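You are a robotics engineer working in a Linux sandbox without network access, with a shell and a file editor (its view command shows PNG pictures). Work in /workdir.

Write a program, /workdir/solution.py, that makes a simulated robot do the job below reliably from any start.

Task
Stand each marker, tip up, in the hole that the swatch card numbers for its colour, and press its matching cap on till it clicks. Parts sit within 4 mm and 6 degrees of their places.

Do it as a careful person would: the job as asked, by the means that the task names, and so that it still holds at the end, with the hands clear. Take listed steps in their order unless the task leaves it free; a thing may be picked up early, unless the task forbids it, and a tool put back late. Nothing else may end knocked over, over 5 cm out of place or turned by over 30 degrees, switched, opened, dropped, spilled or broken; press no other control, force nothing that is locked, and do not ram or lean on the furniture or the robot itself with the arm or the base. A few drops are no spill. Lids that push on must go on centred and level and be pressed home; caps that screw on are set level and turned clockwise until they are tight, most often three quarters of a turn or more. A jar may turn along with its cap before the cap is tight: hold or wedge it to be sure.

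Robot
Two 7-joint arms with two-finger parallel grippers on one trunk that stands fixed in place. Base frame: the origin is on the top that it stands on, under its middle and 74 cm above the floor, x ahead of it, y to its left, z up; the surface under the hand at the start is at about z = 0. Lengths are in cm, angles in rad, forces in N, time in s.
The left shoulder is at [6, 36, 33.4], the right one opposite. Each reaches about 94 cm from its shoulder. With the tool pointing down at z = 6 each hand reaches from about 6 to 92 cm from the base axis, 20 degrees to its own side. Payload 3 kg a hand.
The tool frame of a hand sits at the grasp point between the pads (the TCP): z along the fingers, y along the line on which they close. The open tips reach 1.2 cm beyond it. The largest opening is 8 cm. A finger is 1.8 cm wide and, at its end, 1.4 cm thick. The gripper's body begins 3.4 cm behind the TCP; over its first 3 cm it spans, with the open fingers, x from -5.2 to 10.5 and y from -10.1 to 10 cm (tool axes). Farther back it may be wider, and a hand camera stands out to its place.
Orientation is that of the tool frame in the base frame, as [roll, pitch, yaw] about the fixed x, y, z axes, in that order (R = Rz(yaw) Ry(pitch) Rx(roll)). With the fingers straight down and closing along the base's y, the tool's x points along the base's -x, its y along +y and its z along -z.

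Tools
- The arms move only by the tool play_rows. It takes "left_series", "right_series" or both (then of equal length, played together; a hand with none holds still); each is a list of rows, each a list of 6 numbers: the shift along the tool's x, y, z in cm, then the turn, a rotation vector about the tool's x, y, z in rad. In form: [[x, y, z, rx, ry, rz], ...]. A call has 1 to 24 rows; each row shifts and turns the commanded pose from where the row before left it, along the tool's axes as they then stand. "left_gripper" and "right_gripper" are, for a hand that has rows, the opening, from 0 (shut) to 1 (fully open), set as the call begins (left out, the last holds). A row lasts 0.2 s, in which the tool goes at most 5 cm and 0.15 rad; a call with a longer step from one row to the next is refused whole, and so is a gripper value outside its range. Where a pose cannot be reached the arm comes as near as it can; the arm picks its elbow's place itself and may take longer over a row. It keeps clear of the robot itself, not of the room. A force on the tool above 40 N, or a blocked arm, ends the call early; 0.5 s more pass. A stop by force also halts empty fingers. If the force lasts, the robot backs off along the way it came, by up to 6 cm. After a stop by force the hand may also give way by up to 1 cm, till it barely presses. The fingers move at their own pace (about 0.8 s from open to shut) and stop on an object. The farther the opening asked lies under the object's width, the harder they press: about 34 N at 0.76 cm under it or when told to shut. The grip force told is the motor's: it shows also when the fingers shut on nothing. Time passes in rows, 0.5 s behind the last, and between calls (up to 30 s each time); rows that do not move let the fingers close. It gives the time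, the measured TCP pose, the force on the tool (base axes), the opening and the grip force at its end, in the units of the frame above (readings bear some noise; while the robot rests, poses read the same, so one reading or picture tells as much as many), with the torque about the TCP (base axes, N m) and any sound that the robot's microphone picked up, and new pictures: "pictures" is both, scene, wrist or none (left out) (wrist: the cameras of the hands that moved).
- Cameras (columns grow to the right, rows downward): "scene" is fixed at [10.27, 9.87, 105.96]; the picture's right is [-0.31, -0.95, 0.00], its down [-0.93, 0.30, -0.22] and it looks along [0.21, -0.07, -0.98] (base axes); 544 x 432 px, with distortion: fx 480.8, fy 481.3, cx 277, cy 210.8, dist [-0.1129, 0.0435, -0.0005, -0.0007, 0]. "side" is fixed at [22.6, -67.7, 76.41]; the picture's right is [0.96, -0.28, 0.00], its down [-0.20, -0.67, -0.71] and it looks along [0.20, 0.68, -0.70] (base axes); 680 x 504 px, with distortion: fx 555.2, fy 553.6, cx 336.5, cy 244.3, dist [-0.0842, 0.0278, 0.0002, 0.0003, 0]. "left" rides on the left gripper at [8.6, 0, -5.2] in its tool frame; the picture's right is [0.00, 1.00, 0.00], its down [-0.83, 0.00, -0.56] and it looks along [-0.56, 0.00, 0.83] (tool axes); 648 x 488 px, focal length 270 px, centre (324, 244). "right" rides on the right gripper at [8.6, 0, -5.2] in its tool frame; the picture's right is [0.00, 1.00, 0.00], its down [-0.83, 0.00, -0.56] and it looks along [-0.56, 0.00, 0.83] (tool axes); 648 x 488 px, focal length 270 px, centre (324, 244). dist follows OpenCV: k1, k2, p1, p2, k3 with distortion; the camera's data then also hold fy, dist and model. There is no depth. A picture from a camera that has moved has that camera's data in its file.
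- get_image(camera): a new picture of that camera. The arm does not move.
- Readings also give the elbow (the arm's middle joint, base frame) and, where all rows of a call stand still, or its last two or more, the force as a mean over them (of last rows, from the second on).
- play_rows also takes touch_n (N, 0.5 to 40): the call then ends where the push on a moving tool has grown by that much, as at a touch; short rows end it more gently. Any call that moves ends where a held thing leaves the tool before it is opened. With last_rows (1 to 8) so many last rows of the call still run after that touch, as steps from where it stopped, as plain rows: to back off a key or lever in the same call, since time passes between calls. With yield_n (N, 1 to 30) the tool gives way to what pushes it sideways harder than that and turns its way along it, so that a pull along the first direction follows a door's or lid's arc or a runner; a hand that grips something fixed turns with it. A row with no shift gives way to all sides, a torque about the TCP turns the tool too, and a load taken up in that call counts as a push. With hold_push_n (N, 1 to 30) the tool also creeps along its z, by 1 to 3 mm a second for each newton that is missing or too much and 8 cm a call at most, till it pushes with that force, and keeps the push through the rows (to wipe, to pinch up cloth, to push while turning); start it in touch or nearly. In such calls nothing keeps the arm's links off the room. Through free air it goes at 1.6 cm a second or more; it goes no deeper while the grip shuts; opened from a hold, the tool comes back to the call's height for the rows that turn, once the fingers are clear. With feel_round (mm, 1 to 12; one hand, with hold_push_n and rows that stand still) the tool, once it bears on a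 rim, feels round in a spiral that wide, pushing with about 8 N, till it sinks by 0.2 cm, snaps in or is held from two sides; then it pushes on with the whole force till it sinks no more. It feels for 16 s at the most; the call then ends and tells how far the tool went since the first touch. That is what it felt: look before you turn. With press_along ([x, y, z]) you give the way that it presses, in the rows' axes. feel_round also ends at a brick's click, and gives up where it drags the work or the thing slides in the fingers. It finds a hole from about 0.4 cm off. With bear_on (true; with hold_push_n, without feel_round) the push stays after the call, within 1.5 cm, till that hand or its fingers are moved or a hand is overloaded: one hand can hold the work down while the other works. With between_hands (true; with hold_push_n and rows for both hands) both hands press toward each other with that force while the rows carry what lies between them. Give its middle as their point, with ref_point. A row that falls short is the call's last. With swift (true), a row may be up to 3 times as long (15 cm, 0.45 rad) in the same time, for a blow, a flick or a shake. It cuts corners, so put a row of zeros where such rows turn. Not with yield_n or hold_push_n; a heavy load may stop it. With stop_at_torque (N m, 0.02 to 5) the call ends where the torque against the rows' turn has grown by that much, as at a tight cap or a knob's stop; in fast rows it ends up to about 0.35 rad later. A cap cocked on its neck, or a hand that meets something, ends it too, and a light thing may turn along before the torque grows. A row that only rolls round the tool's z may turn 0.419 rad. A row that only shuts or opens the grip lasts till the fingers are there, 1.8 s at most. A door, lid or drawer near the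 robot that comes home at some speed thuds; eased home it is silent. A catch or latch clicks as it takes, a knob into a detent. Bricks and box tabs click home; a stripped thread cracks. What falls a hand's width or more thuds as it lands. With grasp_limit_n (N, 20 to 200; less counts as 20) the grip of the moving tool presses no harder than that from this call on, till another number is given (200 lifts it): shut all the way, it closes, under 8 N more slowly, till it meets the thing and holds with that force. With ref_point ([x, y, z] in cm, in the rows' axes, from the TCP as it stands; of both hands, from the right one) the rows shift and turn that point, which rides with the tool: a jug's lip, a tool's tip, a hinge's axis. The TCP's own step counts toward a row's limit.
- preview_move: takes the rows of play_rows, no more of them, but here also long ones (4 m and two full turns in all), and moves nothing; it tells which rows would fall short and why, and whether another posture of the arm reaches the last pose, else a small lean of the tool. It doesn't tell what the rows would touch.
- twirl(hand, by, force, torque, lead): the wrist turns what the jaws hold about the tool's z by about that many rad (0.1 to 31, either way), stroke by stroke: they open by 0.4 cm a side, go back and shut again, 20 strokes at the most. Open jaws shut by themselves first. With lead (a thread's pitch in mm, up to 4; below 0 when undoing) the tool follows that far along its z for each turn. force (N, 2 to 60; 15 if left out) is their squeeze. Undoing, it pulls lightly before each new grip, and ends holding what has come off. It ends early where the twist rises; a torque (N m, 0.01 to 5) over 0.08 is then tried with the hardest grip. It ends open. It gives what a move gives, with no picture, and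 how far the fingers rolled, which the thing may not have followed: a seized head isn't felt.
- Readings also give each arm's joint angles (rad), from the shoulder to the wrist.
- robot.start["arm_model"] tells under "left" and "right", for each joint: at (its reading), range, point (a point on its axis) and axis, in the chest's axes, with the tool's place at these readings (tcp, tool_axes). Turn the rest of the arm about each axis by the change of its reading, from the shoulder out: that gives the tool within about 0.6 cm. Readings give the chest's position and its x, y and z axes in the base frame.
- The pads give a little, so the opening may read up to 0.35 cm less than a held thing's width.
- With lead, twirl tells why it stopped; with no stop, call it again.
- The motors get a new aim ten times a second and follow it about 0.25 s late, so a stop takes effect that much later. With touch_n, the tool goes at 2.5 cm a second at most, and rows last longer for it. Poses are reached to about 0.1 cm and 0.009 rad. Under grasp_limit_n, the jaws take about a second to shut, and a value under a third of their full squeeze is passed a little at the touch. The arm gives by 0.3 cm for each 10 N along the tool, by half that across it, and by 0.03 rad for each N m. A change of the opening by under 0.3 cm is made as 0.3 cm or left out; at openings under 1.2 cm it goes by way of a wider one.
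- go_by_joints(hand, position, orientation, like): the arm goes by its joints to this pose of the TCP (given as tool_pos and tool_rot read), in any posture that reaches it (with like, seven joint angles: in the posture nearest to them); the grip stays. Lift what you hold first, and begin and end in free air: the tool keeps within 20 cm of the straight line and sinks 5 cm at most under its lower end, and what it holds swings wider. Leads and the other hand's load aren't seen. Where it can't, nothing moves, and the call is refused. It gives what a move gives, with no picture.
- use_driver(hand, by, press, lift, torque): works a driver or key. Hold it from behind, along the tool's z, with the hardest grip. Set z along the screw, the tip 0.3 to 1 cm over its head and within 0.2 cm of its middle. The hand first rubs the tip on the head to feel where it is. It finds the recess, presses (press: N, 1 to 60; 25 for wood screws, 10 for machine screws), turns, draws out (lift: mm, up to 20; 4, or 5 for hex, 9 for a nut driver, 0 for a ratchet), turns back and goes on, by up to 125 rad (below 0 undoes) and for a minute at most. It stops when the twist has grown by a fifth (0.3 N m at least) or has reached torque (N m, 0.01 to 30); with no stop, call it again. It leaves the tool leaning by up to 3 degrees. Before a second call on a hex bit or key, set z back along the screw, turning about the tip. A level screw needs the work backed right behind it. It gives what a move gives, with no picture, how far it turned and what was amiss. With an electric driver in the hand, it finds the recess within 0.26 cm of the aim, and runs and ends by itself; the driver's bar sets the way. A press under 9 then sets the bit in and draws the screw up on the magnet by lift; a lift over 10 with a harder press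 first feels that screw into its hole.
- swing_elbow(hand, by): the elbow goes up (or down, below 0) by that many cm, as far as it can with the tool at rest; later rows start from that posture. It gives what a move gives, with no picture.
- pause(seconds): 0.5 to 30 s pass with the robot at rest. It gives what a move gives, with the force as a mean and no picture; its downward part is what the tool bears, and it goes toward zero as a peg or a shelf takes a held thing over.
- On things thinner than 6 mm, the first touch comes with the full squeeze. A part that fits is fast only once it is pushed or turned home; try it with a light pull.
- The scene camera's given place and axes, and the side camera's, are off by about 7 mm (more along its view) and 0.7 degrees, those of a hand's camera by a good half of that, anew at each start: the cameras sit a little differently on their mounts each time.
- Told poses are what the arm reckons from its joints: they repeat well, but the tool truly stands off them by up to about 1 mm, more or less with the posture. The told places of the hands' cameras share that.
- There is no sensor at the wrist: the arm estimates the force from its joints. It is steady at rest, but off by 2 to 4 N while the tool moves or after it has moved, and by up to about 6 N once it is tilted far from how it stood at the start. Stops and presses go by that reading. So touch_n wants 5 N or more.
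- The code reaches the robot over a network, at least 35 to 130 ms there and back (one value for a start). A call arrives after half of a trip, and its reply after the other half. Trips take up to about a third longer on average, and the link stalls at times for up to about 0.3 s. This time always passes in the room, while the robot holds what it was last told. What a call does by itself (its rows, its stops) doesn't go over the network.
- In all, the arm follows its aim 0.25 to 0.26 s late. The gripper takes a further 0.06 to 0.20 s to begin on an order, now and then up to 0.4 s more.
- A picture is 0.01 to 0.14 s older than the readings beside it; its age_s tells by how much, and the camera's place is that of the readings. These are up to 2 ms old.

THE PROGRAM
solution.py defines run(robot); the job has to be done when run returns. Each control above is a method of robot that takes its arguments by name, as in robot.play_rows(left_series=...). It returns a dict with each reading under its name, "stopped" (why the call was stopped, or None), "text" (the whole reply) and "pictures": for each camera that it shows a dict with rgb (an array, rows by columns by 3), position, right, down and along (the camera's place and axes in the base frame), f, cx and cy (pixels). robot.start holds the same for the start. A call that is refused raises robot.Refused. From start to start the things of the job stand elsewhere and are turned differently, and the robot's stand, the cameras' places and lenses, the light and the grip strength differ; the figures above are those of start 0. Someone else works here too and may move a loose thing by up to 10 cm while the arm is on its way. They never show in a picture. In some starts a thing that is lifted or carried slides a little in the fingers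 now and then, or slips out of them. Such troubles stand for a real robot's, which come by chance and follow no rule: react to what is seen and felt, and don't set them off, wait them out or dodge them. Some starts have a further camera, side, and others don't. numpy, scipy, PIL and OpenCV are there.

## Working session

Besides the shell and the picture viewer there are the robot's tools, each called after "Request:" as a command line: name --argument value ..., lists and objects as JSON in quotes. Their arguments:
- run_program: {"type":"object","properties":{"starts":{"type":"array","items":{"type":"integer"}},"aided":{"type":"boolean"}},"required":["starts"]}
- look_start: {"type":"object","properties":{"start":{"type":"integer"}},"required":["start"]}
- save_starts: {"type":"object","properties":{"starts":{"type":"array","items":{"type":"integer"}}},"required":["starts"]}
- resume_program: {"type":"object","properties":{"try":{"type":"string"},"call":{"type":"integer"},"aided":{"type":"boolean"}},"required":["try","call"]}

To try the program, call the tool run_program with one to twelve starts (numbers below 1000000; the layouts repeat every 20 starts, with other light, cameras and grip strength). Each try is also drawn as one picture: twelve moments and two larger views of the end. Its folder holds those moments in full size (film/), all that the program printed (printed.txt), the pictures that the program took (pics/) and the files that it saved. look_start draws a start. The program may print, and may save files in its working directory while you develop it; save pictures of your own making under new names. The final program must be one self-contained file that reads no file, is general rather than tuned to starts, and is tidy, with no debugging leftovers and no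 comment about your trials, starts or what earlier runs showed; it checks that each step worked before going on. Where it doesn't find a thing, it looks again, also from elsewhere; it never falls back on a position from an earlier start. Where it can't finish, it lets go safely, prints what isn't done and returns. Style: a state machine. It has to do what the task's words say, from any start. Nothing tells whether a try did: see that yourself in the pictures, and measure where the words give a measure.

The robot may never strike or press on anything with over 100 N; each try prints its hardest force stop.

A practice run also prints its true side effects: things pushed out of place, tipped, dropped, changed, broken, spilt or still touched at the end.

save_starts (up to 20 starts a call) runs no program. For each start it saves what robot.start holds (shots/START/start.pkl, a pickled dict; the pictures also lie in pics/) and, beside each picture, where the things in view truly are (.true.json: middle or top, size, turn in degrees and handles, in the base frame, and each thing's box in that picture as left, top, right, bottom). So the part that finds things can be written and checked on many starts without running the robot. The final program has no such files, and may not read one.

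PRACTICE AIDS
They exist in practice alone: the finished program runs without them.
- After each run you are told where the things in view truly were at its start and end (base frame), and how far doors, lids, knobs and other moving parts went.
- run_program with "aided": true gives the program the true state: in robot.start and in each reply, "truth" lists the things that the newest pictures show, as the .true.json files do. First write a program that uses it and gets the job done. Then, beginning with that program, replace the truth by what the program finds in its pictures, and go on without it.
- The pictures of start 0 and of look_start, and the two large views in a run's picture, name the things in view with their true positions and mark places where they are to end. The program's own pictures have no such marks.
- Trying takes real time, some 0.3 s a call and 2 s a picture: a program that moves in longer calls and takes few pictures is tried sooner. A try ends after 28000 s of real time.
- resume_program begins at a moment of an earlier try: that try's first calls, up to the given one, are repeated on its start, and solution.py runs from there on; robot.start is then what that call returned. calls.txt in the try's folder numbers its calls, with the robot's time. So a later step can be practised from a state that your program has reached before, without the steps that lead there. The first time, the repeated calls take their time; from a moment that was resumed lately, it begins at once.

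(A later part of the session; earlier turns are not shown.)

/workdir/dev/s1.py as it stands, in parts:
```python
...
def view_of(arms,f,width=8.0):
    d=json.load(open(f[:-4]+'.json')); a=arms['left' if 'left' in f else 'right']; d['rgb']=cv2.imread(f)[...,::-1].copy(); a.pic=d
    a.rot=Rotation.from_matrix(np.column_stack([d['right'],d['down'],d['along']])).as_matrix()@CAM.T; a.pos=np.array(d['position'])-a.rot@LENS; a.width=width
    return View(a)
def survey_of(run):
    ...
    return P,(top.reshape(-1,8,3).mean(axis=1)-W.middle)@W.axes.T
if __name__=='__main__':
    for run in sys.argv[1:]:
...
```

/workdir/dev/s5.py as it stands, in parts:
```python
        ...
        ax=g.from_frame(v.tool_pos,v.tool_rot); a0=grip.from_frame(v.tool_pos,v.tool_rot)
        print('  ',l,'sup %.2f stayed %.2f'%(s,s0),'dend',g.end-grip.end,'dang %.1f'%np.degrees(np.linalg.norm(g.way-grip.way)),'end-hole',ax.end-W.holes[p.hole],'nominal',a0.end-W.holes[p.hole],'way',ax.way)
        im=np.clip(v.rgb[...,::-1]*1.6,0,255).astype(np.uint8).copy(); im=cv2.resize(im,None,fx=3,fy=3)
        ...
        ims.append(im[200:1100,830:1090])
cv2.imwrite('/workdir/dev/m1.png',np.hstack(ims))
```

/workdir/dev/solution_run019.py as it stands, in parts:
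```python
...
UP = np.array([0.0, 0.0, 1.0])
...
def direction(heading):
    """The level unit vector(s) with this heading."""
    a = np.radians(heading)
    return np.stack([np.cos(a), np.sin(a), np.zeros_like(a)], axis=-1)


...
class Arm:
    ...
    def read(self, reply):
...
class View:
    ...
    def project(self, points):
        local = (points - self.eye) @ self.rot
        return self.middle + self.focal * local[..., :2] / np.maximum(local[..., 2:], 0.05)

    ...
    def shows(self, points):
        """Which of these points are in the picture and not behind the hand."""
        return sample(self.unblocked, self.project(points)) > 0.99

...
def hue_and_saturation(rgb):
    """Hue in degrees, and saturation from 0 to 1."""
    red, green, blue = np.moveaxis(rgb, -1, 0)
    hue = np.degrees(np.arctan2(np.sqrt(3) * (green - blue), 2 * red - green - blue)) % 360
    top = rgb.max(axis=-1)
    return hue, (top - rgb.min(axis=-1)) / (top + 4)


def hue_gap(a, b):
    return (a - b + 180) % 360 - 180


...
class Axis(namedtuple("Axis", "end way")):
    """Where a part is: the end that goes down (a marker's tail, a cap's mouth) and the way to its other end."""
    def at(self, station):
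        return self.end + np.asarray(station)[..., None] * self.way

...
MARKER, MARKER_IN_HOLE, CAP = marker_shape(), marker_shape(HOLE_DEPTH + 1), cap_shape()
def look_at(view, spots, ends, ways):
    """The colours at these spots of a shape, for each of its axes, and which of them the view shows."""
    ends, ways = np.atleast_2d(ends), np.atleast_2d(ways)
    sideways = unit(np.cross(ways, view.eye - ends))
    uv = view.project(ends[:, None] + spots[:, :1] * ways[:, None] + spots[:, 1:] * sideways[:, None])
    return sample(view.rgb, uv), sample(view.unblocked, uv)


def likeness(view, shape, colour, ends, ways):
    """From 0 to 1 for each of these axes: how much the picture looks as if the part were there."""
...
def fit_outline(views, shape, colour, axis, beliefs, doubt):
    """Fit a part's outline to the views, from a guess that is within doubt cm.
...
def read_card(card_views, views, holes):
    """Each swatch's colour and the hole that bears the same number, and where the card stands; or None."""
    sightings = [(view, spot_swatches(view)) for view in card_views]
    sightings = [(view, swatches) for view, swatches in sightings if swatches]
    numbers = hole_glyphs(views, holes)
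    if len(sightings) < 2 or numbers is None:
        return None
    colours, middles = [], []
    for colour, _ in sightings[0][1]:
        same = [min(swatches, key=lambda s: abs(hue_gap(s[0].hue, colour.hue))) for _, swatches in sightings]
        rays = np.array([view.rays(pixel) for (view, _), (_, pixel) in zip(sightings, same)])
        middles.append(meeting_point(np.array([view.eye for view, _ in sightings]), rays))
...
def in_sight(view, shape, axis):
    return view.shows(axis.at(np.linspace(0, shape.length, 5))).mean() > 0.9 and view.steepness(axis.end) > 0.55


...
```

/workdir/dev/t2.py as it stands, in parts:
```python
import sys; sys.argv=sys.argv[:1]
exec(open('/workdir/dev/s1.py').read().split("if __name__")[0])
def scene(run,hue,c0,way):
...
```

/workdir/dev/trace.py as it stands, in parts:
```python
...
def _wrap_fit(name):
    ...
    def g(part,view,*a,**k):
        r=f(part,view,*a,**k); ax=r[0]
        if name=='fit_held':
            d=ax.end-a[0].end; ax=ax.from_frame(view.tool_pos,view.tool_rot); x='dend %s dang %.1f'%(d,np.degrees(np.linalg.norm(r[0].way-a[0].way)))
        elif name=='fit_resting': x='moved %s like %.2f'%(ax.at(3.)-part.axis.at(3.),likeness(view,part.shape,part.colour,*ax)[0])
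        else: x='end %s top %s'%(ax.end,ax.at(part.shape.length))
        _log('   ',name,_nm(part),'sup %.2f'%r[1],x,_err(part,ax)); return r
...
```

```bash
cd /workdir && cat src/d_parts.py
```

```text
# ---------------------------------------------------------------- markers and caps in pictures

class Colour(namedtuple("Colour", "hue saturation")):
    def match(self, rgb, spread=8.5):
        """From 0 to 1: how well these pixels fit the colour."""
        hue, saturation = hue_and_saturation(rgb)
        near = np.exp(-(hue_gap(hue, self.hue) / spread) ** 4)
        return near * ramp(saturation, 0.4 * self.saturation, 0.68 * self.saturation)

    def as_seen(self, rgb):
        """The colour as these pixels of a part show it, since shade tints it."""
        own = rgb[self.match(rgb, 26) > 0.5]
        if len(own) < 3:
            return self
        hue, saturation = hue_and_saturation(own)
        return Colour(self.hue + np.median(hue_gap(hue, self.hue)), np.median(saturation))


def neutral(rgb):
    return 1 - ramp(hue_and_saturation(rgb)[1], 0.14, 0.28)


class Axis(namedtuple("Axis", "end way")):
    """Where a part is: the end that goes down (a marker's tail, a cap's mouth) and the way to its other end."""

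    def at(self, station):
        return self.end + np.asarray(station)[..., None] * self.way

    def in_frame(self, pos, rot):
        return Axis((self.end - pos) @ rot, self.way @ rot)

    def from_frame(self, pos, rot):
        return Axis(pos + rot @ self.end, rot @ self.way)


# sides: (station, radius, kind of edge, section) along the outline.  rims: (station, radius, kind, +1 where it
# faces the far end).  skin, white, around: (station, sideways) of spots that show its colour, are white, are off it.
Shape = namedtuple("Shape", "name length radius profile sides rims skin white around anchor turn_step")
PAINT, WHITE, STEP = range(3)
SECTIONS = 3


def marker_shape(hidden=0.0):
    """A marker, without what lies below the hidden station."""
    profile = np.array([(0, 0.45), (0.2, 0.58), (2.95, 0.58), (3.0, 0.66), (10.7, 0.66), (10.75, 0.48), (12.1, 0.48),
                        (12.95, 0.32), (13.0, 0.24), (14.3, 0.04)])
    stations = [*np.arange(0.4, 2.8, 0.3), *np.arange(3.4, 10.5, 0.7), *np.arange(11.0, 12.9, 0.3), 13.25, 13.5, 13.75]
    sides = [(s, np.interp(s, *profile.T), PAINT, np.searchsorted((3, 10.7), s)) for s in stations]
    rims = [(0.0, 0.45, PAINT, -1), (2.97, 0.6, STEP, -1), (10.72, 0.6, STEP, 1), (12.95, 0.29, STEP, 1)]
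    skin = [*product((0.4, 1.0, 1.7, 2.4), (-0.35, 0, 0.35)), *product((11.1, 11.7, 12.3), (-0.2, 0.2)), (12.7, 0)]
    around = [*product((0.5, 2, 4, 7, 10), (-1.15, 1.15)), *product((13.2, 13.7), (-0.65, 0.65)),
              *product((-0.5, -0.9, 14.8), (-0.3, 0.3))]
    sides, rims, skin, around = ([spot for spot in spots if not hidden or spot[0] > hidden] for spots in (sides, rims, skin, around))
    return Shape("marker", 14.3, 0.62, profile, np.array(sides), rims, np.array(skin), None, np.array(around), 1.5, 3.0)


def cap_shape():
    profile = np.array([(0, 0.7), (4.6, 0.7)])
    sides = [(s, 0.7, WHITE, 0) for s in np.arange(0.25, 1.6, 0.25)] + [(s, 0.7, PAINT, 1) for s in np.arange(2.1, 4.4, 0.25)]
    rims = [(0.0, 0.69, WHITE, -1), (1.8, 0.7, PAINT, -1), (4.57, 0.55, PAINT, 1)]
    skin = [*product((2.2, 2.7, 3.2, 3.7, 4.2), (-0.4, 0, 0.4))]
    white = [*product((0.4, 0.9, 1.4), (-0.35, 0, 0.35))]
    around = [*product((2.2, 3.2, 4.2), (-1.15, 1.15)), *product((5.15, 5.5), (-0.3, 0.3))]
    return Shape("cap", 4.6, 0.7, profile, np.array(sides), rims, np.array(skin), np.array(white), np.array(around), 3.2, 10.0)


MARKER, MARKER_IN_HOLE, CAP = marker_shape(), marker_shape(HOLE_DEPTH + 1), cap_shape()


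def look_at(view, spots, ends, ways):
    """The colours at these spots of a shape, for each of its axes, and which of them the view shows."""
    ends, ways = np.atleast_2d(ends), np.atleast_2d(ways)
    sideways = unit(np.cross(ways, view.eye - ends))
    uv = view.project(ends[:, None] + spots[:, :1] * ways[:, None] + spots[:, 1:] * sideways[:, None])
    return sample(view.rgb, uv), sample(view.unblocked, uv)


def likeness(view, shape, colour, ends, ways):
    """From 0 to 1 for each of these axes: how much the picture looks as if the part were there."""
    def mean(values, seen, unseen):
        return ((values * seen).sum(axis=1) + 0.2 * unseen * (1 - seen).sum(axis=1)) / (0.8 * seen + 0.2).sum(axis=1)

    skin, skin_seen = look_at(view, shape.skin, ends, ways)
    around, around_seen = look_at(view, shape.around, ends, ways)
    score = mean(colour.match(skin), skin_seen, 0) * (1 - mean(colour.match(around), around_seen, 0.3)) ** 2
    if shape.white is not None:
        white, white_seen = look_at(view, shape.white, ends, ways)
        shade = np.median(skin.min(axis=-1), axis=1)[:, None] + 15
        bright = ramp(white.mean(axis=-1), shade, 1.35 * np.maximum(shade, np.median(around.mean(axis=-1), axis=1)[:, None]))
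        score *= 0.1 + 0.9 * mean(neutral(white) * (0.4 + 0.6 * bright), white_seen, 0)
    return score


def search_picture(view, shape, colour, grid):
    """The best guess at a lying part whose coloured end is at one of these points: (likeness, axis)."""
    seeds = grid[(colour.match(view.colours(grid)) > 0.5) & view.shows(grid)]
    if not len(seeds):
        return 0.0, None
    seeds = seeds[::1 + len(seeds) // 400]
    ways = np.tile(direction(np.arange(0, 360, shape.turn_step)), (len(seeds), 1))
    ends = np.repeat(seeds, len(ways) // len(seeds), axis=0) - shape.anchor * ways
    scores = likeness(view, shape, colour, ends, ways)
    best = scores.argmax()
    return scores[best], Axis(ends[best], ways[best])


def outline(view, shape, axis):
    """The edges that a part shows: stations, offsets from its axis, kinds, sections and outward normals in the picture."""
    to_eye = view.eye - axis.end
    eye_station = to_eye @ axis.way
    facing = to_eye - eye_station * axis.way
    distance, facing = max(np.linalg.norm(facing), 1.0), unit(facing)
    beside = np.cross(axis.way, facing)
    edges = []
    for (station, radius, kind, section), side in product(shape.sides, (1, -1)):
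        lean = radius / distance
        offset = radius * (lean * facing + side * np.sqrt(1 - lean ** 2) * beside)
        edges.append((station, offset, kind, int(section), axis.way, side * beside))
    for (station, radius, kind, faces), angle in product(shape.rims, np.radians([-45, -22, 0, 22, 45])):
        end_on = kind == PAINT and min(station, shape.length - station) < 0.2 and (eye_station - station) * faces > 0
        front = -facing if end_on else facing
        offset = radius * (np.cos(angle) * front + np.sin(angle) * beside)
        edges.append((station, offset, kind, -1, np.cos(angle) * beside - np.sin(angle) * front, faces * axis.way))
    stations, offsets, kinds, sections, tangents, outwards = map(np.array, zip(*edges))
    points = axis.at(stations) + offsets
    uv = view.project(points)
    normals = unit(view.project(points + 0.01 * tangents) - uv)[:, ::-1] * [1, -1]
    normals *= np.sign(((view.project(points + 0.01 * outwards) - uv) * normals).sum(axis=1))[:, None]
    seen = view.shows(points)
    return stations[seen], offsets[seen], kinds[seen], sections[seen], normals[seen]


def palette(view, shape, colour, axis):
    """A part's colour in this view, and the brightness of its white band."""
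    skin, seen = look_at(view, shape.skin, *axis)
    white = 255.0 if shape.white is None else np.quantile(look_at(view, shape.white, *axis)[0].mean(axis=-1), 0.6)
    return colour.as_seen(skin[seen > 0.5]), white + 1


def trace_edges(view, colour, white, uv, normals, kinds, reach):
    """Look along each normal for the edge that belongs there: its place and a weight from 0 to 1."""
    steps = np.arange(-reach - 4, reach + 4.1, 0.5)
    line = uv[:, None] + steps[:, None] * normals[:, None]
    along = normals[:, None, ::-1] * [1, -1]
    rgb = sum(sample(view.rgb, line + k * along) for k in (-1.2, 0, 1.2)) / 3
    tone = np.sqrt(rgb + 4)
    change = np.linalg.norm(tone[:, 2:] - tone[:, :-2], axis=-1)[:, 7:-7]
    light = rgb.mean(axis=-1) / white
    band = (1 - ramp(hue_and_saturation(rgb)[1], 0.22, 0.36)) * ramp(light, 0.5, 0.7) * ramp(light, 1.7, 1.4)
    own = np.where((kinds == WHITE)[:, None], band, colour.match(rgb, 11))
    own = cv2.blur(own.astype(np.float32), (5, 1))
    inside, outside = np.maximum(own[:, 3:-13], own[:, :-16]), own[:, 13:-3]
    jump = np.abs(np.log((light[:, :-16] + 0.02) / (light[:, 16:] + 0.02)))
    gate = np.choose(kinds.astype(int)[:, None], [np.maximum(inside - outside, 0), inside, inside * ramp(jump, 0.95, 0.7)])
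    score = change * gate * np.exp(-0.5 * (steps[8:-8] / (reach + 1)) ** 2)
    rows, best = np.arange(len(uv)), score[:, 1:-1].argmax(axis=1) + 1
    for _ in range(2):
        best = np.clip(best + np.argmax([change[rows, best + k] for k in (-1, 0, 1)], axis=0) - 1, 1, change.shape[1] - 2)
    before, peak, after = (change[rows, best + k] for k in (-1, 0, 1))
    fine = np.clip(0.5 * (after - before) / np.maximum(2 * peak - before - after, 1e-3), -0.5, 0.5)
    return uv + (steps[8:-8][best] + 0.5 * fine)[:, None] * normals, ramp(score.max(axis=1), 0.1, 0.6)


def fit_outline(views, shape, colour, axis, beliefs, doubt):
    """Fit a part's outline to the views, from a guess that is within doubt cm.

    A belief (station, way, value, tolerance) says where a point of its axis lies along some way.
    Gives the axis and the share of the outline that the pictures bear out.
    """
    support, extras = 0.0, 3 + SECTIONS
    for share in (1.0, 0.6, 0.3, 0.12, 0.0, 0.0):
        traces = []
        for view in views:
            stations, offsets, kinds, sections, normals = outline(view, shape, axis)
            if len(stations) < 6:
                continue
            scale = view.focal / np.linalg.norm(axis.at(shape.length / 2) - view.eye)
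            uv, reach = view.project(axis.at(stations) + offsets), np.ceil(2 + share * doubt * scale)
            found, weights = trace_edges(view, *palette(view, shape, colour, axis), uv, normals, kinds, reach)
            # Each view may sit a little off, and blur, facets and gleams make its edges look a little wide or narrow.
            biases = np.column_stack([normals, kinds != STEP, sections[:, None] == np.arange(SECTIONS)])
            biases *= [*[0.04 * scale if len(views) > 1 else 0.01] * 2, 0.35, *[0.04 * scale] * SECTIONS]
            traces.append((view, stations, offsets, normals, found, biases, weights, kinds))
        if not traces:
            return axis, 0.0
        start = axis
        swings = np.linalg.svd(start.way[None])[2][1:]

        def moved(x):
            return Axis(start.end + x[:3], unit(start.way + x[3:5] @ swings / shape.length))

        def errors(x):
            trial = moved(x)
            misses = [((view.project(trial.at(stations) + offsets) - found) * normals).sum(axis=1) + biases @ extra
                      for (view, stations, offsets, normals, found, biases, *_), extra in zip(traces, x[5:].reshape(-1, extras))]
            doubts = [(trial.at(station) @ way - value) / tolerance for station, way, value, tolerance in beliefs]
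            return np.concatenate([*misses, x[:5] / 20, x[5:], doubts])

        x = np.zeros(5 + extras * len(traces))
        strength, kinds = (np.concatenate([trace[i] for trace in traces]) for i in (6, 7))
        error, count = errors(x), len(strength)
        slopes = np.array([errors(x + step) - error for step in 1e-3 * np.eye(len(x))]).T / 1e-3
        for spread in np.geomspace(1.5 * reach - 2, 0.8, 8):
            weights = np.ones(len(error))
            weights[:count] = np.sqrt(strength) / (1 + (error[:count] / spread) ** 2) / 0.9
            x -= np.linalg.lstsq(slopes * weights[:, None], error * weights, rcond=None)[0]
            error = errors(x)
        axis = moved(x)
        borne_out = np.minimum(2 * strength, 1) * (np.abs(error[:count]) < 1.3)
        support = float(np.average(borne_out, weights=np.where(kinds == STEP, 0.3, 1)))
    return axis, support
```

```bash
cd /workdir && export OMP_NUM_THREADS=1 && cat > dev/u1.py <<'E'
import sys; argv=sys.argv[1:]; sys.argv=sys.argv[:1]
exec(open('/workdir/dev/s1.py').read().split("if __name__")[0])
W,views,cards,M,K,lying,arms,fs=survey_of('019_start115')
for p in M+K: print(p.shape.name,'hue %.0f sat %.2f'%p.colour,p.hole,p.axis and (p.axis.at(p.shape.length/2),p.axis.way))
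c=min(K,key=lambda p:abs(hue_gap(p.colour.hue,277)))
S=[view_of(arms,f) for f in fs[13:29]]
print([os.path.basename(f) for f in fs[13:29]])
tiles=[]
for name,v in [('s%d'%i,v) for i,v in enumerate(views+cards)]+[('S%d'%i,v) for i,v in enumerate(S)]:
    best=None
    for sgn in (1,-1):
        w=sgn*direction(104.0); ax=Axis(np.array([43.3,-22.6,1.8])-2.3*w,w)
        l=likeness(v,CAP,c.colour,*ax)[0]
        if best is None or l>best[0]: best=l,ax,sgn
    l,ax,sgn=best
    if not v.shows(ax.at(2.3)[None]).all(): continue
    skin,seen=look_at(v,CAP.skin,*ax); h,s=hue_and_saturation(skin[0])
    f,sup=fit_outline([v],CAP,c.colour,ax,[(st,UP,1.8,0.02) for st in (0,4.6)],0.4)
    print(name,'in sight',in_sight(v,CAP,ax),'like %.2f'%l,sgn,'sup %.2f'%sup,'hue',np.round(np.quantile(h,[.2,.5,.8])),'sat',np.quantile(s,[.2,.5,.8]),'rgb',np.median(skin[0],axis=0),'dist %.0f'%np.linalg.norm(v.eye-ax.end))
    u=v.project(ax.at(2.3)[None])[0].astype(int); im=np.pad(np.clip(v.rgb,0,255).astype(np.uint8),((50,50),(50,50),(0,0)))[u[1]:u[1]+100,u[0]:u[0]+100]
    im=cv2.resize(im,(300,300),interpolation=cv2.INTER_CUBIC); cv2.putText(im,name,(4,20),0,0.7,(255,255,0),2); tiles.append(im)
while len(tiles)%4: tiles.append(np.zeros_like(tiles[0]))
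cv2.imwrite('/workdir/dev/m1.png',np.vstack([np.hstack(tiles[i:i+4]) for i in range(0,len(tiles),4)])[...,::-1])
E
python3 dev/u1.py
```

```text
marker hue 1 sat 0.76 5 (array([26.61, 20.02,  2.53]), array([ 1., -0., -0.]))
marker hue 23 sat 0.83 4 (array([ 26.72, -15.42,   2.52]), array([ 1., -0.,  0.]))
marker hue 277 sat 0.61 7 (array([26.6 , 29.07,  2.54]), array([1., 0., 0.]))
marker hue 340 sat 0.49 6 (array([ 26.77, -24.43,   2.53]), array([ 1.,  0., -0.]))
marker hue 51 sat 0.86 3 (array([26.58, 33.57,  2.54]), array([ 1.,  0., -0.]))
marker hue 108 sat 0.65 2 (array([ 26.76, -19.95,   2.53]), array([1., 0., 0.]))
marker hue 228 sat 0.72 1 (array([ 26.68, -10.93,   2.53]), array([ 1.,  0., -0.]))
marker hue 183 sat 0.76 0 (array([26.6 , 24.54,  2.53]), array([ 1., -0.,  0.]))
cap hue 1 sat 0.76 5 (array([38.74, 36.55,  1.81]), array([ 0.8, -0.6, -0. ]))
cap hue 23 sat 0.83 4 (array([47.46, 41.61,  0.71]), array([-0.86,  0.52, -0.  ]))
cap hue 277 sat 0.61 7 None
cap hue 340 sat 0.49 6 (array([41.85, -6.19,  1.81]), array([ 0.39, -0.92,  0.  ]))
cap hue 51 sat 0.86 3 (array([40.68,  2.83,  1.81]), array([-0.05,  1.  , -0.  ]))
cap hue 108 sat 0.65 2 (array([42.4 , 19.91,  1.81]), array([-0.7 , -0.72, -0.  ]))
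cap hue 228 sat 0.72 1 (array([34.31, 11.56,  1.81]), array([ 0.85, -0.53, -0.  ]))
cap hue 183 sat 0.76 0 (array([44.41,  9.61,  1.81]), array([-0.68,  0.73, -0.  ]))
['092_left.png', '097_left.png', '112_right.png', '114_right.png', '128_left.png', '130_left.png', '135_left.png', '139_left.png', '150_right.png', '152_right.png', '157_right.png', '159_right.png', '172_left.png', '176_left.png', '189_right.png', '196_right.png']
s0 in sight True like 0.02 -1 sup 0.22 hue [ 29. 286. 309.] sat [0.07 0.09 0.43] rgb [151.09 140.92 148.92] dist 46
s6 in sight True like 0.00 -1 sup 0.22 hue [ 28. 290. 304.] sat [0.1  0.15 0.54] rgb [81.39 49.92 85.75] dist 31
s12 in sight True like 0.03 1 sup 0.23 hue [ 26. 286. 291.] sat [0.09 0.18 0.54] rgb [106.64  79.93 107.51] dist 42
S2 in sight True like 0.04 1 sup 0.20 hue [ 25. 287. 287.] sat [0.07 0.25 0.6 ] rgb [122.37  81.34 127.22] dist 38
S3 in sight True like 0.05 1 sup 0.14 hue [ 26. 286. 287.] sat [0.07 0.2  0.61] rgb [123.52  78.41 120.13] dist 35
S5 in sight True like 0.06 1 sup 0.22 hue [ 22. 286. 288.] sat [0.08 0.32 0.49] rgb [119.42  90.71 114.16] dist 41
S8 in sight True like 0.02 -1 sup 0.24 hue [ 26. 286. 290.] sat [0.05 0.09 0.57] rgb [111.32  91.26 113.37] dist 33
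S9 in sight True like 0.04 -1 sup 0.23 hue [ 24. 285. 287.] sat [0.04 0.09 0.52] rgb [109.87  84.33 104.67] dist 35
S10 in sight True like 0.03 1 sup 0.27 hue [235. 288. 291.] sat [0.09 0.54 0.58] rgb [106.89  67.06 105.1 ] dist 51
S11 in sight True like 0.08 1 sup 0.21 hue [ 23. 286. 287.] sat [0.08 0.56 0.6 ] rgb [117.92  67.73 120.1 ] dist 45
S14 in sight True like 0.04 1 sup 0.27 hue [ 25. 286. 288.] sat [0.07 0.2  0.58] rgb [135.04  97.12 131.51] dist 46
S15 in sight True like 0.08 -1 sup 0.23 hue [ 25. 282. 286.] sat [0.03 0.06 0.54] rgb [131.62 114.29 127.64] dist 37
```

```bash
cd /workdir && cat src/c_view.py
```

```text
# ---------------------------------------------------------------- pictures

BODY_EDGE = np.array([(2.15, -8, -3.4), (2.15, 8, -3.4)])    # of the gripper, at the bottom of the picture


def box_corners(low, high):
    return np.array(list(product(*zip(low, high))), float)


def finger_boxes(opening):
    """One finger as boxes (low and high corner) in the tool frame, from tip to root."""
    half = opening / 2
    return [((-0.9, half, -0.8), (0.9, half + 1.45, 1.2)),
            ((-0.95, half + 0.2, -1.6), (0.95, half + 2.1, -0.8)),
            ((-1.05, half + 0.6, -3.4), (1.05, half + 2.7, -1.6))]


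def sample(image, uv):
    """The image, interpolated at these pixel places."""
    flat = np.asarray(uv, np.float32).reshape(-1, 2)
    rows = np.resize(flat, (len(flat) // 1024 + 1, 1024, 2))
    values = cv2.remap(image, rows, None, cv2.INTER_LINEAR, borderMode=cv2.BORDER_REPLICATE)
    return values.reshape(-1, *image.shape[2:])[:len(flat)].reshape(*uv.shape[:-1], *image.shape[2:])


def plane_grid(centre, half_u, half_v, cell, u=(1, 0, 0), v=(0, 1, 0)):
    """Points of a rectangle round centre; rows run along u, columns along v."""
    a = np.arange(-round(half_u / cell), round(half_u / cell) + 1) * cell
    b = np.arange(-round(half_v / cell), round(half_v / cell) + 1) * cell
    return centre + a[:, None, None] * np.asarray(u) + b[None, :, None] * np.asarray(v)


def blobs(mask, least):
    """The pixel indices of each connected patch of the mask that has so many pixels."""
    count, labels, stats, _ = cv2.connectedComponentsWithStats(mask.astype(np.uint8))
    return [np.nonzero(labels == i) for i in range(1, count) if stats[i, cv2.CC_STAT_AREA] >= least]


def disc(radius):
    size = 2 * int(round(radius)) + 1
    return cv2.getStructuringElement(cv2.MORPH_ELLIPSE, (size, size))


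class View:
    """A picture from a hand camera, with the place that it was taken from."""

    def __init__(self, arm):
        picture = arm.picture()
        self.arm = arm
        self.raw = cv2.GaussianBlur(np.asarray(picture["rgb"], np.float32), (0, 0), 0.6)
        self.told_eye = np.array(picture["position"], float)
        axes = np.column_stack([picture["right"], picture["down"], picture["along"]])
        self.told_rot = Rotation.from_matrix(axes).as_matrix()
        self.focal = picture["f"]
        self.middle = np.array([picture["cx"], picture["cy"]]) - 0.5
        self.tool_pos, self.tool_rot, self.opening = arm.pos, arm.rot, arm.width
        self.calibrate()

    def place(self, mount):
        self.eye = self.told_eye + self.told_rot @ mount[:3]
        self.rot = self.told_rot @ Rotation.from_rotvec(mount[3:]).as_matrix()

    def calibrate(self):
        """Apply what is known of the camera by now."""
        self.place(self.arm.mount)
        self.rgb = self.raw * self.arm.gains.astype(np.float32)
        hand = np.zeros(self.raw.shape[:2], np.uint8)
        for (low, high), side in product(finger_boxes(self.opening), (1, -1)):
            corners = self.tool_pos + (box_corners(low, high) * [1, side, 1]) @ self.tool_rot.T
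            cv2.fillConvexPoly(hand, cv2.convexHull(self.project(corners).astype(np.int32)), 1)
        hand[int(self.project(self.tool_pos + BODY_EDGE @ self.tool_rot.T)[:, 1].min()):] = 1
        self.unblocked = 1 - cv2.dilate(hand, disc(3)).astype(np.float32)
        self.unblocked[:2] = self.unblocked[-2:] = self.unblocked[:, :2] = self.unblocked[:, -2:] = 0

    def project(self, points):
        local = (points - self.eye) @ self.rot
        return self.middle + self.focal * local[..., :2] / np.maximum(local[..., 2:], 0.05)

    def rays(self, uv):
        flat = (uv - self.middle) / self.focal
        return unit(np.concatenate([flat, np.ones_like(flat[..., :1])], axis=-1) @ self.rot.T)

    def at_height(self, uv, z):
        rays = self.rays(uv)
        return self.eye + rays * (z - self.eye[2]) / np.minimum(rays[..., 2:], -1e-3)

    def shows(self, points):
        """Which of these points are in the picture and not behind the hand."""
        return sample(self.unblocked, self.project(points)) > 0.99

    def colours(self, points):
        return sample(self.rgb, self.project(points))

    def steepness(self, points):
        """The sine of the angle at which the camera looks down on these points."""
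        return -unit(points - self.eye)[..., 2]


def hue_and_saturation(rgb):
    """Hue in degrees, and saturation from 0 to 1."""
    red, green, blue = np.moveaxis(rgb, -1, 0)
    hue = np.degrees(np.arctan2(np.sqrt(3) * (green - blue), 2 * red - green - blue)) % 360
    top = rgb.max(axis=-1)
    return hue, (top - rgb.min(axis=-1)) / (top + 4)


def hue_gap(a, b):
    return (a - b + 180) % 360 - 180


def ramp(value, low, high):
    return np.clip((value - low) / (high - low), 0, 1)


def wooden(rgb):
    hue, saturation = hue_and_saturation(rgb)
    return (np.abs(hue_gap(hue, 35)) < 9) & (saturation > 0.17)


# ---------------------------------------------------------------- the block's holes

HOLE_COUNT = 8
HOLE_RADIUS = 0.72
HOLE_DEPTH = 3.6
BLOCK_HEIGHT = 4.2
MAT_THICKNESS = 1.1


def hole_response(view, grid, cell):
    """How much each point of a level grid looks like the middle of a dark hole in a light top."""
    red = view.colours(grid)[..., 0]
    radius = HOLE_RADIUS / cell
    core = cv2.dilate(red, disc(0.62 * radius))
    ring = disc(1.6 * radius).astype(np.float32)
    ring -= cv2.copyMakeBorder(disc(1.2 * radius), *[(len(ring) - len(disc(1.2 * radius))) // 2] * 4, cv2.BORDER_CONSTANT)
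    rim = cv2.filter2D(red, -1, ring / ring.sum())
    return np.clip(1 - core / (rim + 1), 0, 1) * view.shows(grid)


def find_holes(view):
    """The holes' rough places, in an order of rows, from a view of the whole work place; or None."""
    cell, top = 0.1, BLOCK_HEIGHT + MAT_THICKNESS
    grid = plane_grid(np.array([view.eye[0] - 8, view.eye[1], top]), 26, 36, cell)
    response = cv2.GaussianBlur(hole_response(view, grid, cell), (0, 0), 1.5)
    hue, saturation = hue_and_saturation(view.colours(grid))
    warm = (np.abs(hue_gap(hue, 35)) < 20) & (saturation > 0.22)
    response *= cv2.blur(warm.astype(np.float32), (33, 33)) > 0.7
    peaks = (response == cv2.dilate(response, disc(2.5 / cell))) & (response > 0.15)
    points, strength = grid[peaks], response[peaks]
    points = points[np.argsort(-strength)[:HOLE_COUNT + 3]]
    for middle in points:
        group = points[np.linalg.norm(points - middle, axis=1) < 12][:HOLE_COUNT]
        if len(group) < HOLE_COUNT:
            continue
        spread = group - group.mean(axis=0)
        along, across = np.linalg.svd(spread)[2][:2]
        rows = np.argsort(spread @ across).reshape(2, -1)
        if np.ptp((spread @ across)[rows], axis=1).max() < 0.8:
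            return np.concatenate([group[row[np.argsort(spread[row] @ along)]] for row in rows])
    return None


def spot_holes(view, holes, reach=1.0):
    """Where the picture shows holes that are expected within reach of these places: {index: pixel}."""
    cell = 0.08
    seen = [i for i, hole in enumerate(holes)
            if view.steepness(hole) > 0.35 and view.shows(plane_grid(hole, 1, 1, 1)).all()]
    if not seen:
        return {}
    edge = int(1.3 / cell)
    grids = [plane_grid(holes[i], reach + 1.3, reach + 1.3, cell) for i in seen]
    total = sum(hole_response(view, grid, cell) for grid in grids)[edge:-edge, edge:-edge]
    best = np.unravel_index(cv2.GaussianBlur(total, (0, 0), 1.5).argmax(), total.shape)
    spokes, radii = direction(np.arange(0, 360, 10.0)), np.arange(0.3, 1.15, 0.025)
    found = {}
    for i, grid in zip(seen, grids):
        centre = grid[best[0] + edge, best[1] + edge]
        for _ in range(3):
            red = view.colours(centre + spokes[:, None] * radii[:, None])[..., 0]
            rise = cv2.GaussianBlur(np.gradient(red, axis=1), (0, 0), sigmaX=2.0, sigmaY=0.1)
            rim, weights = radii[rise.argmax(axis=1)], np.ones(len(spokes))
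            terms = np.column_stack([spokes[:, :2], weights])
            for _ in range(5):
                fit = np.linalg.lstsq(terms * weights[:, None], rim * weights, rcond=None)[0]
                misfit = np.abs(terms @ fit - rim)
                weights = 1 / (1 + (misfit / 0.05) ** 2)
            centre = centre + [fit[0], fit[1], 0]
        dark = np.median(red[:, :6]) < 0.75 * np.median(red[:, -6:])
        if dark and abs(fit[2] - HOLE_RADIUS) < 0.14 and np.quantile(misfit, 0.75) < 0.06:
            found[i] = view.project(centre)
    return found


def calibrate_cameras(views, holes):
    """Fit the cameras' mounts and the holes' places to all views. The holes, or None if they disagree."""
    arms = list(dict.fromkeys(view.arm for view in views))
    likely = np.tile([0.5, 0.5, 0.8, 0.01, 0.01, 0.01], len(arms))

    def unpack(x):
        for arm, mount in zip(arms, x[:len(likely)].reshape(-1, 6)):
            arm.mount = mount
        for view in views:
            view.place(view.arm.mount)
        return np.column_stack([x[len(likely):-1].reshape(-1, 2), np.full(len(holes), x[-1])])

    def errors(x):
        points = unpack(x)
        misses = [view.project(points[list(spots)]) - list(spots.values())
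                  for view, spots in zip(views, sightings) if spots]
        return np.concatenate([np.concatenate(misses).ravel(), 0.5 * x[:len(likely)] / likely])

    for reach in (1.2, 0.4):
        sightings = [spot_holes(view, holes, reach) for view in views]
        if any(sum(len(s) >= 4 for v, s in zip(views, sightings) if v.arm is arm) < 3 for arm in arms):
            return None
        start = np.concatenate([*(arm.mount for arm in arms), holes[:, :2].ravel(), holes[:1, 2]])
        fit = least_squares(errors, start, loss="soft_l1", x_scale="jac")
        holes = unpack(fit.x)
    return holes if np.median(np.abs(fit.fun)) < 0.8 else None
```

```bash
cd /workdir && export OMP_NUM_THREADS=1 && sed -i 's/direction(104.0)/direction(194.0)/' dev/u1.py && python3 dev/u1.py | tail -n 13
```

```text
['092_left.png', '097_left.png', '112_right.png', '114_right.png', '128_left.png', '130_left.png', '135_left.png', '139_left.png', '150_right.png', '152_right.png', '157_right.png', '159_right.png', '172_left.png', '176_left.png', '189_right.png', '196_right.png']
s0 in sight True like 0.15 1 sup 0.96 hue [286. 287. 288.] sat [0.44 0.49 0.54] rgb [133.25  74.99 151.41] dist 47
s6 in sight True like 0.00 1 sup 1.00 hue [290. 292. 293.] sat [0.53 0.56 0.58] rgb [107.49  47.21 116.3 ] dist 33
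s12 in sight True like 0.12 1 sup 0.96 hue [286. 288. 289.] sat [0.54 0.58 0.61] rgb [117.08  55.63 137.96] dist 41
S2 in sight True like 0.09 1 sup 1.00 hue [286. 287. 289.] sat [0.56 0.57 0.59] rgb [130.13  62.63 149.7 ] dist 37
S3 in sight True like 0.18 1 sup 1.00 hue [285. 287. 287.] sat [0.54 0.58 0.62] rgb [129.15  56.85 152.  ] dist 35
S5 in sight True like 0.21 1 sup 1.00 hue [286. 286. 288.] sat [0.48 0.59 0.61] rgb [117.65  54.81 141.21] dist 40
S8 in sight True like 0.10 1 sup 1.00 hue [287. 289. 289.] sat [0.56 0.57 0.59] rgb [116.2   51.83 132.65] dist 35
S9 in sight True like 0.20 1 sup 0.98 hue [285. 287. 288.] sat [0.51 0.58 0.59] rgb [116.28  54.74 135.73] dist 36
S10 in sight True like 0.05 1 sup 1.00 hue [287. 288. 289.] sat [0.47 0.52 0.6 ] rgb [117.39  66.51 130.44] dist 50
S11 in sight True like 0.19 1 sup 1.00 hue [286. 286. 287.] sat [0.48 0.55 0.61] rgb [127.55  67.75 150.38] dist 44
S14 in sight True like 0.18 1 sup 1.00 hue [286. 287. 288.] sat [0.5  0.54 0.59] rgb [138.97  66.02 163.08] dist 46
S15 in sight True like 0.35 1 sup 0.98 hue [285. 286. 286.] sat [0.49 0.58 0.6 ] rgb [137.71  63.03 162.37] dist 39
```

View /workdir/dev/m1.png

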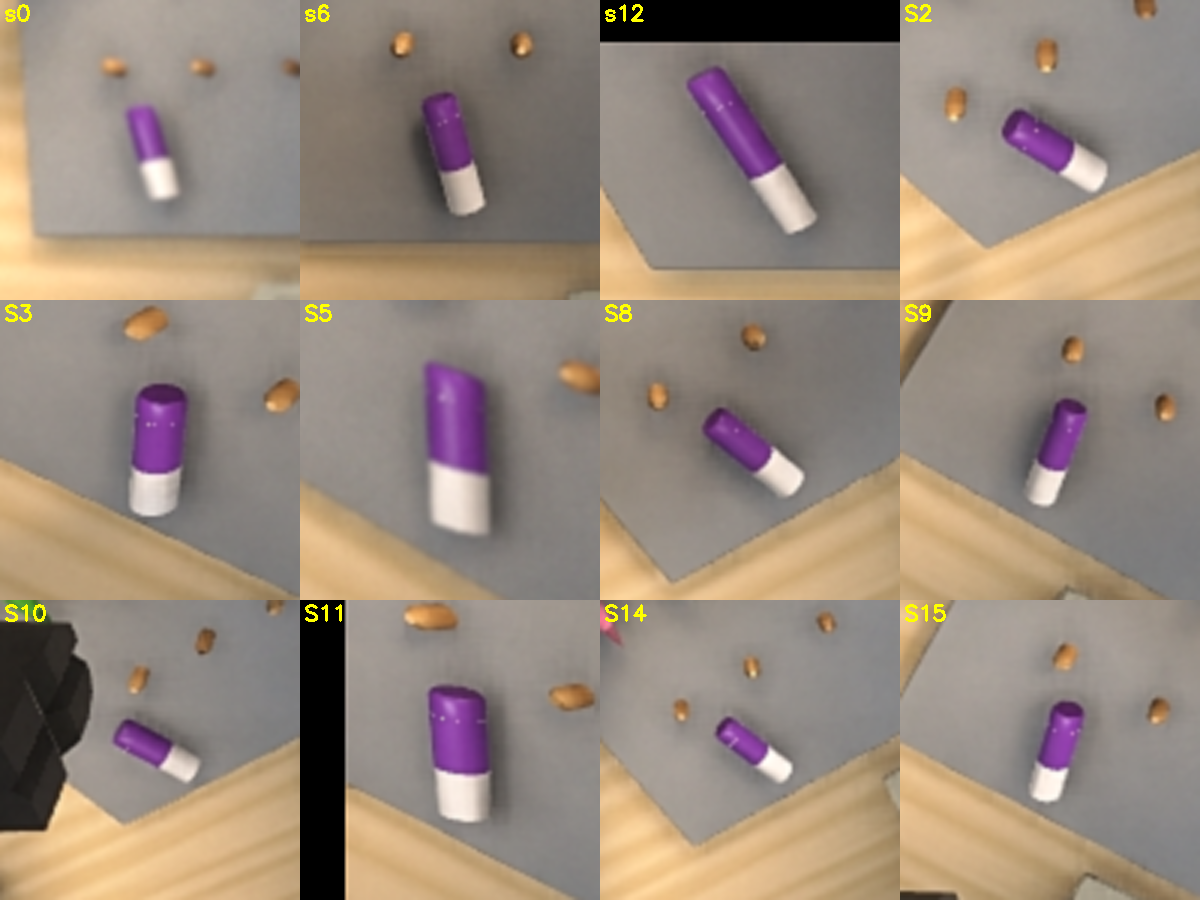

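```bash
cd /workdir && cat src/e_scene.py
```

```text
# ---------------------------------------------------------------- the swatch card

Card = namedtuple("Card", "colours holes middle right up half_width half_height")


def balance_colours(views, holes):
    """Set each camera's gains so that the mat beyond the block looks grey."""
    mat = plane_grid(holes.mean(axis=0) + [12, 0, -BLOCK_HEIGHT], 4, 12, 0.4).reshape(-1, 3)
    for arm in dict.fromkeys(view.arm for view in views):
        seen = [sample(view.raw, view.project(mat[view.shows(mat)])) for view in views if view.arm is arm]
        shares = np.concatenate(seen) + 1
        arm.gains = 1 / np.median(shares / shares.mean(axis=1, keepdims=True), axis=0)
    for view in views:
        view.calibrate()


def spot_swatches(view):
    """The solid squares of colour in a picture: (colour, middle pixel), or None unless there is one a hole."""
    hue, saturation = hue_and_saturation(view.rgb)
    vivid = (saturation > 0.33) & ~(wooden(view.rgb) & (saturation < 0.6)) & (view.unblocked > 0)
    swatches = []
    for rows, columns in blobs(cv2.morphologyEx(vivid.astype(np.uint8), cv2.MORPH_OPEN, np.ones((19, 19))), 600):
        pixels = np.column_stack([columns, rows]).astype(np.float32)
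        sides = cv2.minAreaRect(pixels)[1]
        if len(pixels) > 0.8 * np.prod(sides) and max(sides) < 1.6 * min(sides):
            colour = hue_and_saturation(np.median(view.rgb[rows, columns], axis=0))
            swatches.append((Colour(*map(float, colour)), pixels.mean(axis=0)))
    return swatches if len(swatches) == HOLE_COUNT else None


def meeting_point(eyes, rays):
    across = np.eye(3) - rays[:, :, None] * rays[:, None, :]
    return np.linalg.solve(across.sum(axis=0), np.einsum("nij,nj->i", across, eyes))


def glyph(view, middle, down, right, half_height, half_width):
    """The tallest dark figure in an upright window, scaled to a set size and contrast; or None."""
    grid = plane_grid(middle, half_height, half_width, half_height / 40, down, right)
    if not view.shows(grid).all():
        return None
    light = view.colours(grid).max(axis=-1)
    paper, ink = np.quantile(light, [0.7, 0.03])
    dark = ramp(light, paper, ink)
    figures = blobs(dark > 0.5, 60)
    if ink > 0.75 * paper or not figures:
        return None
    rows, columns = max(figures, key=lambda figure: np.ptp(figure[0]))
    scale = 32 / (np.ptp(rows) + 1)
    column = (columns.min() + columns.max()) / 2
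    figure = np.zeros(dark.shape, np.uint8)
    figure[rows, columns] = 1
    warp = np.array([[scale, 0, 16 - scale * column], [0, scale, 4 - scale * rows.min()]])
    patch = cv2.warpAffine(dark * cv2.dilate(figure, disc(2)), warp, (32, 40))
    patch = cv2.GaussianBlur(patch, (0, 0), 1.0).ravel()
    return unit(patch - patch.mean())


def hole_glyphs(views, holes):
    """The number written beside each hole, on the side that it is read from; or None."""
    along = unit(holes[HOLE_COUNT // 2 - 1] - holes[0])
    down = np.cross(along, UP) * np.sign(np.cross(along, UP) @ -holes[0])
    glyphs = []
    for hole in holes:
        middle = hole + 1.95 * down
        sharpest = sorted(views, key=lambda view: np.linalg.norm(view.eye - hole) / view.steepness(hole))[:4]
        seen = [glyph(view, middle, down, np.cross(UP, down), 1.1, 0.9) for view in sharpest]
        seen = [g for g in seen if g is not None]
        if not seen:
            return None
        glyphs.append(unit(np.mean(seen, axis=0)))
    return np.array(glyphs)


def read_card(card_views, views, holes):
    """Each swatch's colour and the hole that bears the same number, and where the card stands; or None."""
    sightings = [(view, spot_swatches(view)) for view in card_views]
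    sightings = [(view, swatches) for view, swatches in sightings if swatches]
    numbers = hole_glyphs(views, holes)
    if len(sightings) < 2 or numbers is None:
        return None
    colours, middles = [], []
    for colour, _ in sightings[0][1]:
        same = [min(swatches, key=lambda s: abs(hue_gap(s[0].hue, colour.hue))) for _, swatches in sightings]
        rays = np.array([view.rays(pixel) for (view, _), (_, pixel) in zip(sightings, same)])
        middles.append(meeting_point(np.array([view.eye for view, _ in sightings]), rays))
        colours.append(Colour(colour.hue + np.mean([hue_gap(c.hue, colour.hue) for c, _ in same]),
                              np.mean([c.saturation for c, _ in same])))
    middles = np.array(middles)
    middle = middles.mean(axis=0)
    normal = np.linalg.svd(middles - middle)[2][2]
    normal *= np.sign(normal @ (card_views[0].eye - middle))
    right = unit(np.cross(UP, normal))
    up = np.cross(normal, right)
    gaps = np.linalg.norm(middles[:, None] - middles, axis=-1)
    pitch = gaps[gaps > 0].min()
    fit = np.zeros((HOLE_COUNT, HOLE_COUNT))
    for (view, _), (i, swatch) in product(sightings, enumerate(middles)):
        number = glyph(view, swatch - 0.42 * pitch * right, -up, right, 0.32 * pitch, 0.16 * pitch)
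        if number is not None:
            fit[i] += numbers @ number / len(sightings)
    swatch_order, hole_order = linear_sum_assignment(-fit)
    if np.abs((middles - middle) @ normal).max() > 1 or fit[swatch_order, hole_order].min() < 0.4:
        return None
    return Card(colours, hole_order, middle - 0.15 * pitch * right, right, up,
                np.abs((middles - middle) @ right).max() + 0.65 * pitch, np.abs((middles - middle) @ up).max() + pitch)


def on_card(card, view, points):
    """Which of these points the view sees against the card, or would see behind it."""
    normal, rays = np.cross(card.right, card.up), points - view.eye
    reach = ((card.middle - view.eye) @ normal) / np.minimum(rays @ normal, -1e-6)
    hits = view.eye + rays * reach[..., None] - card.middle
    return (np.abs(hits @ card.right) < card.half_width) & (np.abs(hits @ card.up) < card.half_height) & (
        hits[..., 2] + card.middle[2] > 0)


# ---------------------------------------------------------------- the work place

PEG_HEIGHT = 1.3
RAIL_HEIGHT = 0.8
CLUTTER_HEIGHT = 6.0
ROOM_BESIDE_MAT = 27.0


def agreed(views, grid, is_so, is_not):
    """The points of a grid where some view finds colours that pass is_so, and none finds any that pass is_not."""
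    some, none = np.zeros(grid.shape[:-1], bool), np.ones(grid.shape[:-1], bool)
    for view in views:
        seen, rgb = view.shows(grid) & (view.steepness(grid) > 0.55), view.colours(grid)
        some |= seen & is_so(rgb)
        none &= ~(seen & is_not(rgb))
    return (some & none).astype(np.uint8)


def columns(tops, floor, spacing):
    """Points that fill the space from these tops down to the floor."""
    levels = np.arange(0, tops[:, 2].max(initial=0) - floor, spacing)
    points = (tops[:, None] - levels[:, None] * UP).reshape(-1, 3)
    return points[points[:, 2] > floor]


class Workplace:
    """What stays where it is: table, mat, block, rails, pegs, card and whatever lies beside the mat."""

    def __init__(self, views, holes, card):
        self.holes, self.card = holes, card
        self.middle = holes.mean(axis=0)
        self.mat_z = self.middle[2] - BLOCK_HEIGHT
        self.table_z = self.mat_z - MAT_THICKNESS
        along = unit(holes[HOLE_COUNT // 2 - 1] - holes[0])
        along *= np.sign(along[1])
        self.axes = np.array([np.cross(along, UP), along])
        self.mat = self.find_mat(views)
        self.block = self.find_block(views)
        self.points = np.zeros((0, 3))

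    def level(self, z, cell):
        """A level grid over the whole work place."""
        return plane_grid(np.array([*(self.middle + 4 * self.axes[0])[:2], z]), 28, 58, cell, *self.axes)

    def rectangle(self, grid, mask):
        """The bounds, along the block's axes, of the patch that lies most about the block."""
        near = np.linalg.norm((grid - self.middle)[..., :2], axis=-1) < 14
        patch = max(blobs(mask, 1), key=lambda blob: near[blob].sum())
        return np.quantile(grid[patch] @ self.axes.T, [0.002, 0.998], axis=0)

    def find_mat(self, views):
        grid = self.level(self.mat_z, 0.25)
        votes = sum(view.shows(grid) * ~on_card(self.card, view, grid) * view.steepness(grid).clip(0) ** 4
                    * (neutral(view.colours(grid)) - 0.5) for view in views)
        return self.rectangle(grid, cv2.morphologyEx((votes > 0).astype(np.uint8), cv2.MORPH_OPEN, disc(4)))

    def find_block(self, views):
        grid = self.level(self.middle[2], 0.2)
        wood = agreed(views, grid, wooden, lambda rgb: neutral(rgb) > 0.5) * (self.beyond(self.mat, grid) < -1.5)
        wood = cv2.morphologyEx(wood, cv2.MORPH_CLOSE, disc(2))
        return self.rectangle(grid, cv2.morphologyEx(wood, cv2.MORPH_OPEN, disc(4))) + [[-0.15], [0.15]]

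    def beyond(self, bounds, points):
        """How far these points are outside a rectangle; below 0 inside."""
        spread = points @ self.axes.T
        return np.maximum(bounds[0] - spread, spread - bounds[1]).max(axis=-1)

    def floor(self, points):
        return np.where(self.beyond(self.mat, points) < 0.3, self.mat_z, self.table_z)

    def walls(self, points):
        """How far these points keep from where walls may be: behind the card and well beside the mat."""
        behind = (self.card.middle + self.card.half_height * self.card.up) @ self.axes[0] + 1.0
        return -self.beyond([[-np.inf, self.mat[0, 1] - ROOM_BESIDE_MAT], [behind, self.mat[1, 1] + ROOM_BESIDE_MAT]], points)

    def edge(self, bounds, z, spacing):
        (x0, y0), (x1, y1) = bounds
        corners = np.array([(x0, y0), (x0, y1), (x1, y1), (x1, y0), (x0, y0)]) @ self.axes + z * UP
        return np.concatenate([np.linspace(a, b, int(np.linalg.norm(b - a) / spacing)) for a, b in zip(corners, corners[1:])])

    def map_fixtures(self, views, lying):
        """Gather points on all that a hand could run into, apart from the parts, whose points are given."""
        coarse = self.level(self.middle[2], 1.0)
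        card = plane_grid(self.card.middle, self.card.half_height, self.card.half_width, 0.8, self.card.up, self.card.right)
        card = card.reshape(-1, 3) + 0.4 * np.cross(self.card.right, self.card.up)
        self.points = np.concatenate([
            self.edge(self.mat, self.mat_z - 0.1, 0.5), coarse[self.beyond(self.block, coarse) < 0],
            columns(self.edge(self.block, self.middle[2], 0.5), self.mat_z, 0.7), card[card[:, 2] > self.table_z],
            self.woodwork(views, lying), self.clutter(views)])

    def woodwork(self, views, lying):
        """The rails and pegs on the mat."""
        cell = 0.15
        grid = self.level(self.mat_z + 0.7, cell)
        wood = agreed(views, grid, wooden, lambda rgb: neutral(rgb) > 0.8)
        wood &= (self.beyond(self.mat, grid) < -1.5) & (self.beyond(self.block, grid) > 0.2)
        covered = np.zeros_like(wood)
        cells = np.round((lying - grid[0, 0]) @ self.axes.T / cell).astype(int)
        covered[tuple(np.clip(cells, 0, np.array(wood.shape) - 1).T)] = 1
        wood &= 1 - cv2.dilate(covered, disc(2))
        wood = cv2.morphologyEx(wood, cv2.MORPH_OPEN, np.ones((2, 2)))
        wood = cv2.dilate(cv2.morphologyEx(wood, cv2.MORPH_CLOSE, np.ones((1, int(3.4 / cell) | 1))), disc(1))
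        points = [np.zeros((0, 3))]
        for rows, cols in blobs(wood, 1):
            if max(np.ptp(rows), np.ptp(cols)) * cell < 1.6:
                ring = grid[rows, cols].mean(axis=0) + 0.42 * direction(np.arange(0, 360, 45.0))
                points.append(columns(ring + (PEG_HEIGHT - 0.7) * UP, self.mat_z, 0.45))
            else:
                keep = cols % 3 == 0
                points.append(grid[rows[keep], cols[keep]] + (RAIL_HEIGHT - 0.7) * UP)
        return np.concatenate(points)

    def clutter(self, views):
        """A mound over whatever covers the table beside the mat."""
        grid = self.level(self.table_z + 1.5, 0.5)
        other = agreed(views, grid, lambda rgb: ~wooden(rgb), wooden)
        other = cv2.morphologyEx(other, cv2.MORPH_CLOSE, disc(2)) * (self.beyond(self.mat, grid) > 1.5)
        other &= ~on_card(self.card, views[0], grid)
        other = cv2.dilate(cv2.morphologyEx(other, cv2.MORPH_OPEN, disc(3)), disc(1))
        rise = np.minimum(0.5 * cv2.distanceTransform(other, cv2.DIST_L2, 3), CLUTTER_HEIGHT - 1.5)
        return (grid + rise[..., None] * UP)[::2, ::2][other[::2, ::2] > 0]
```

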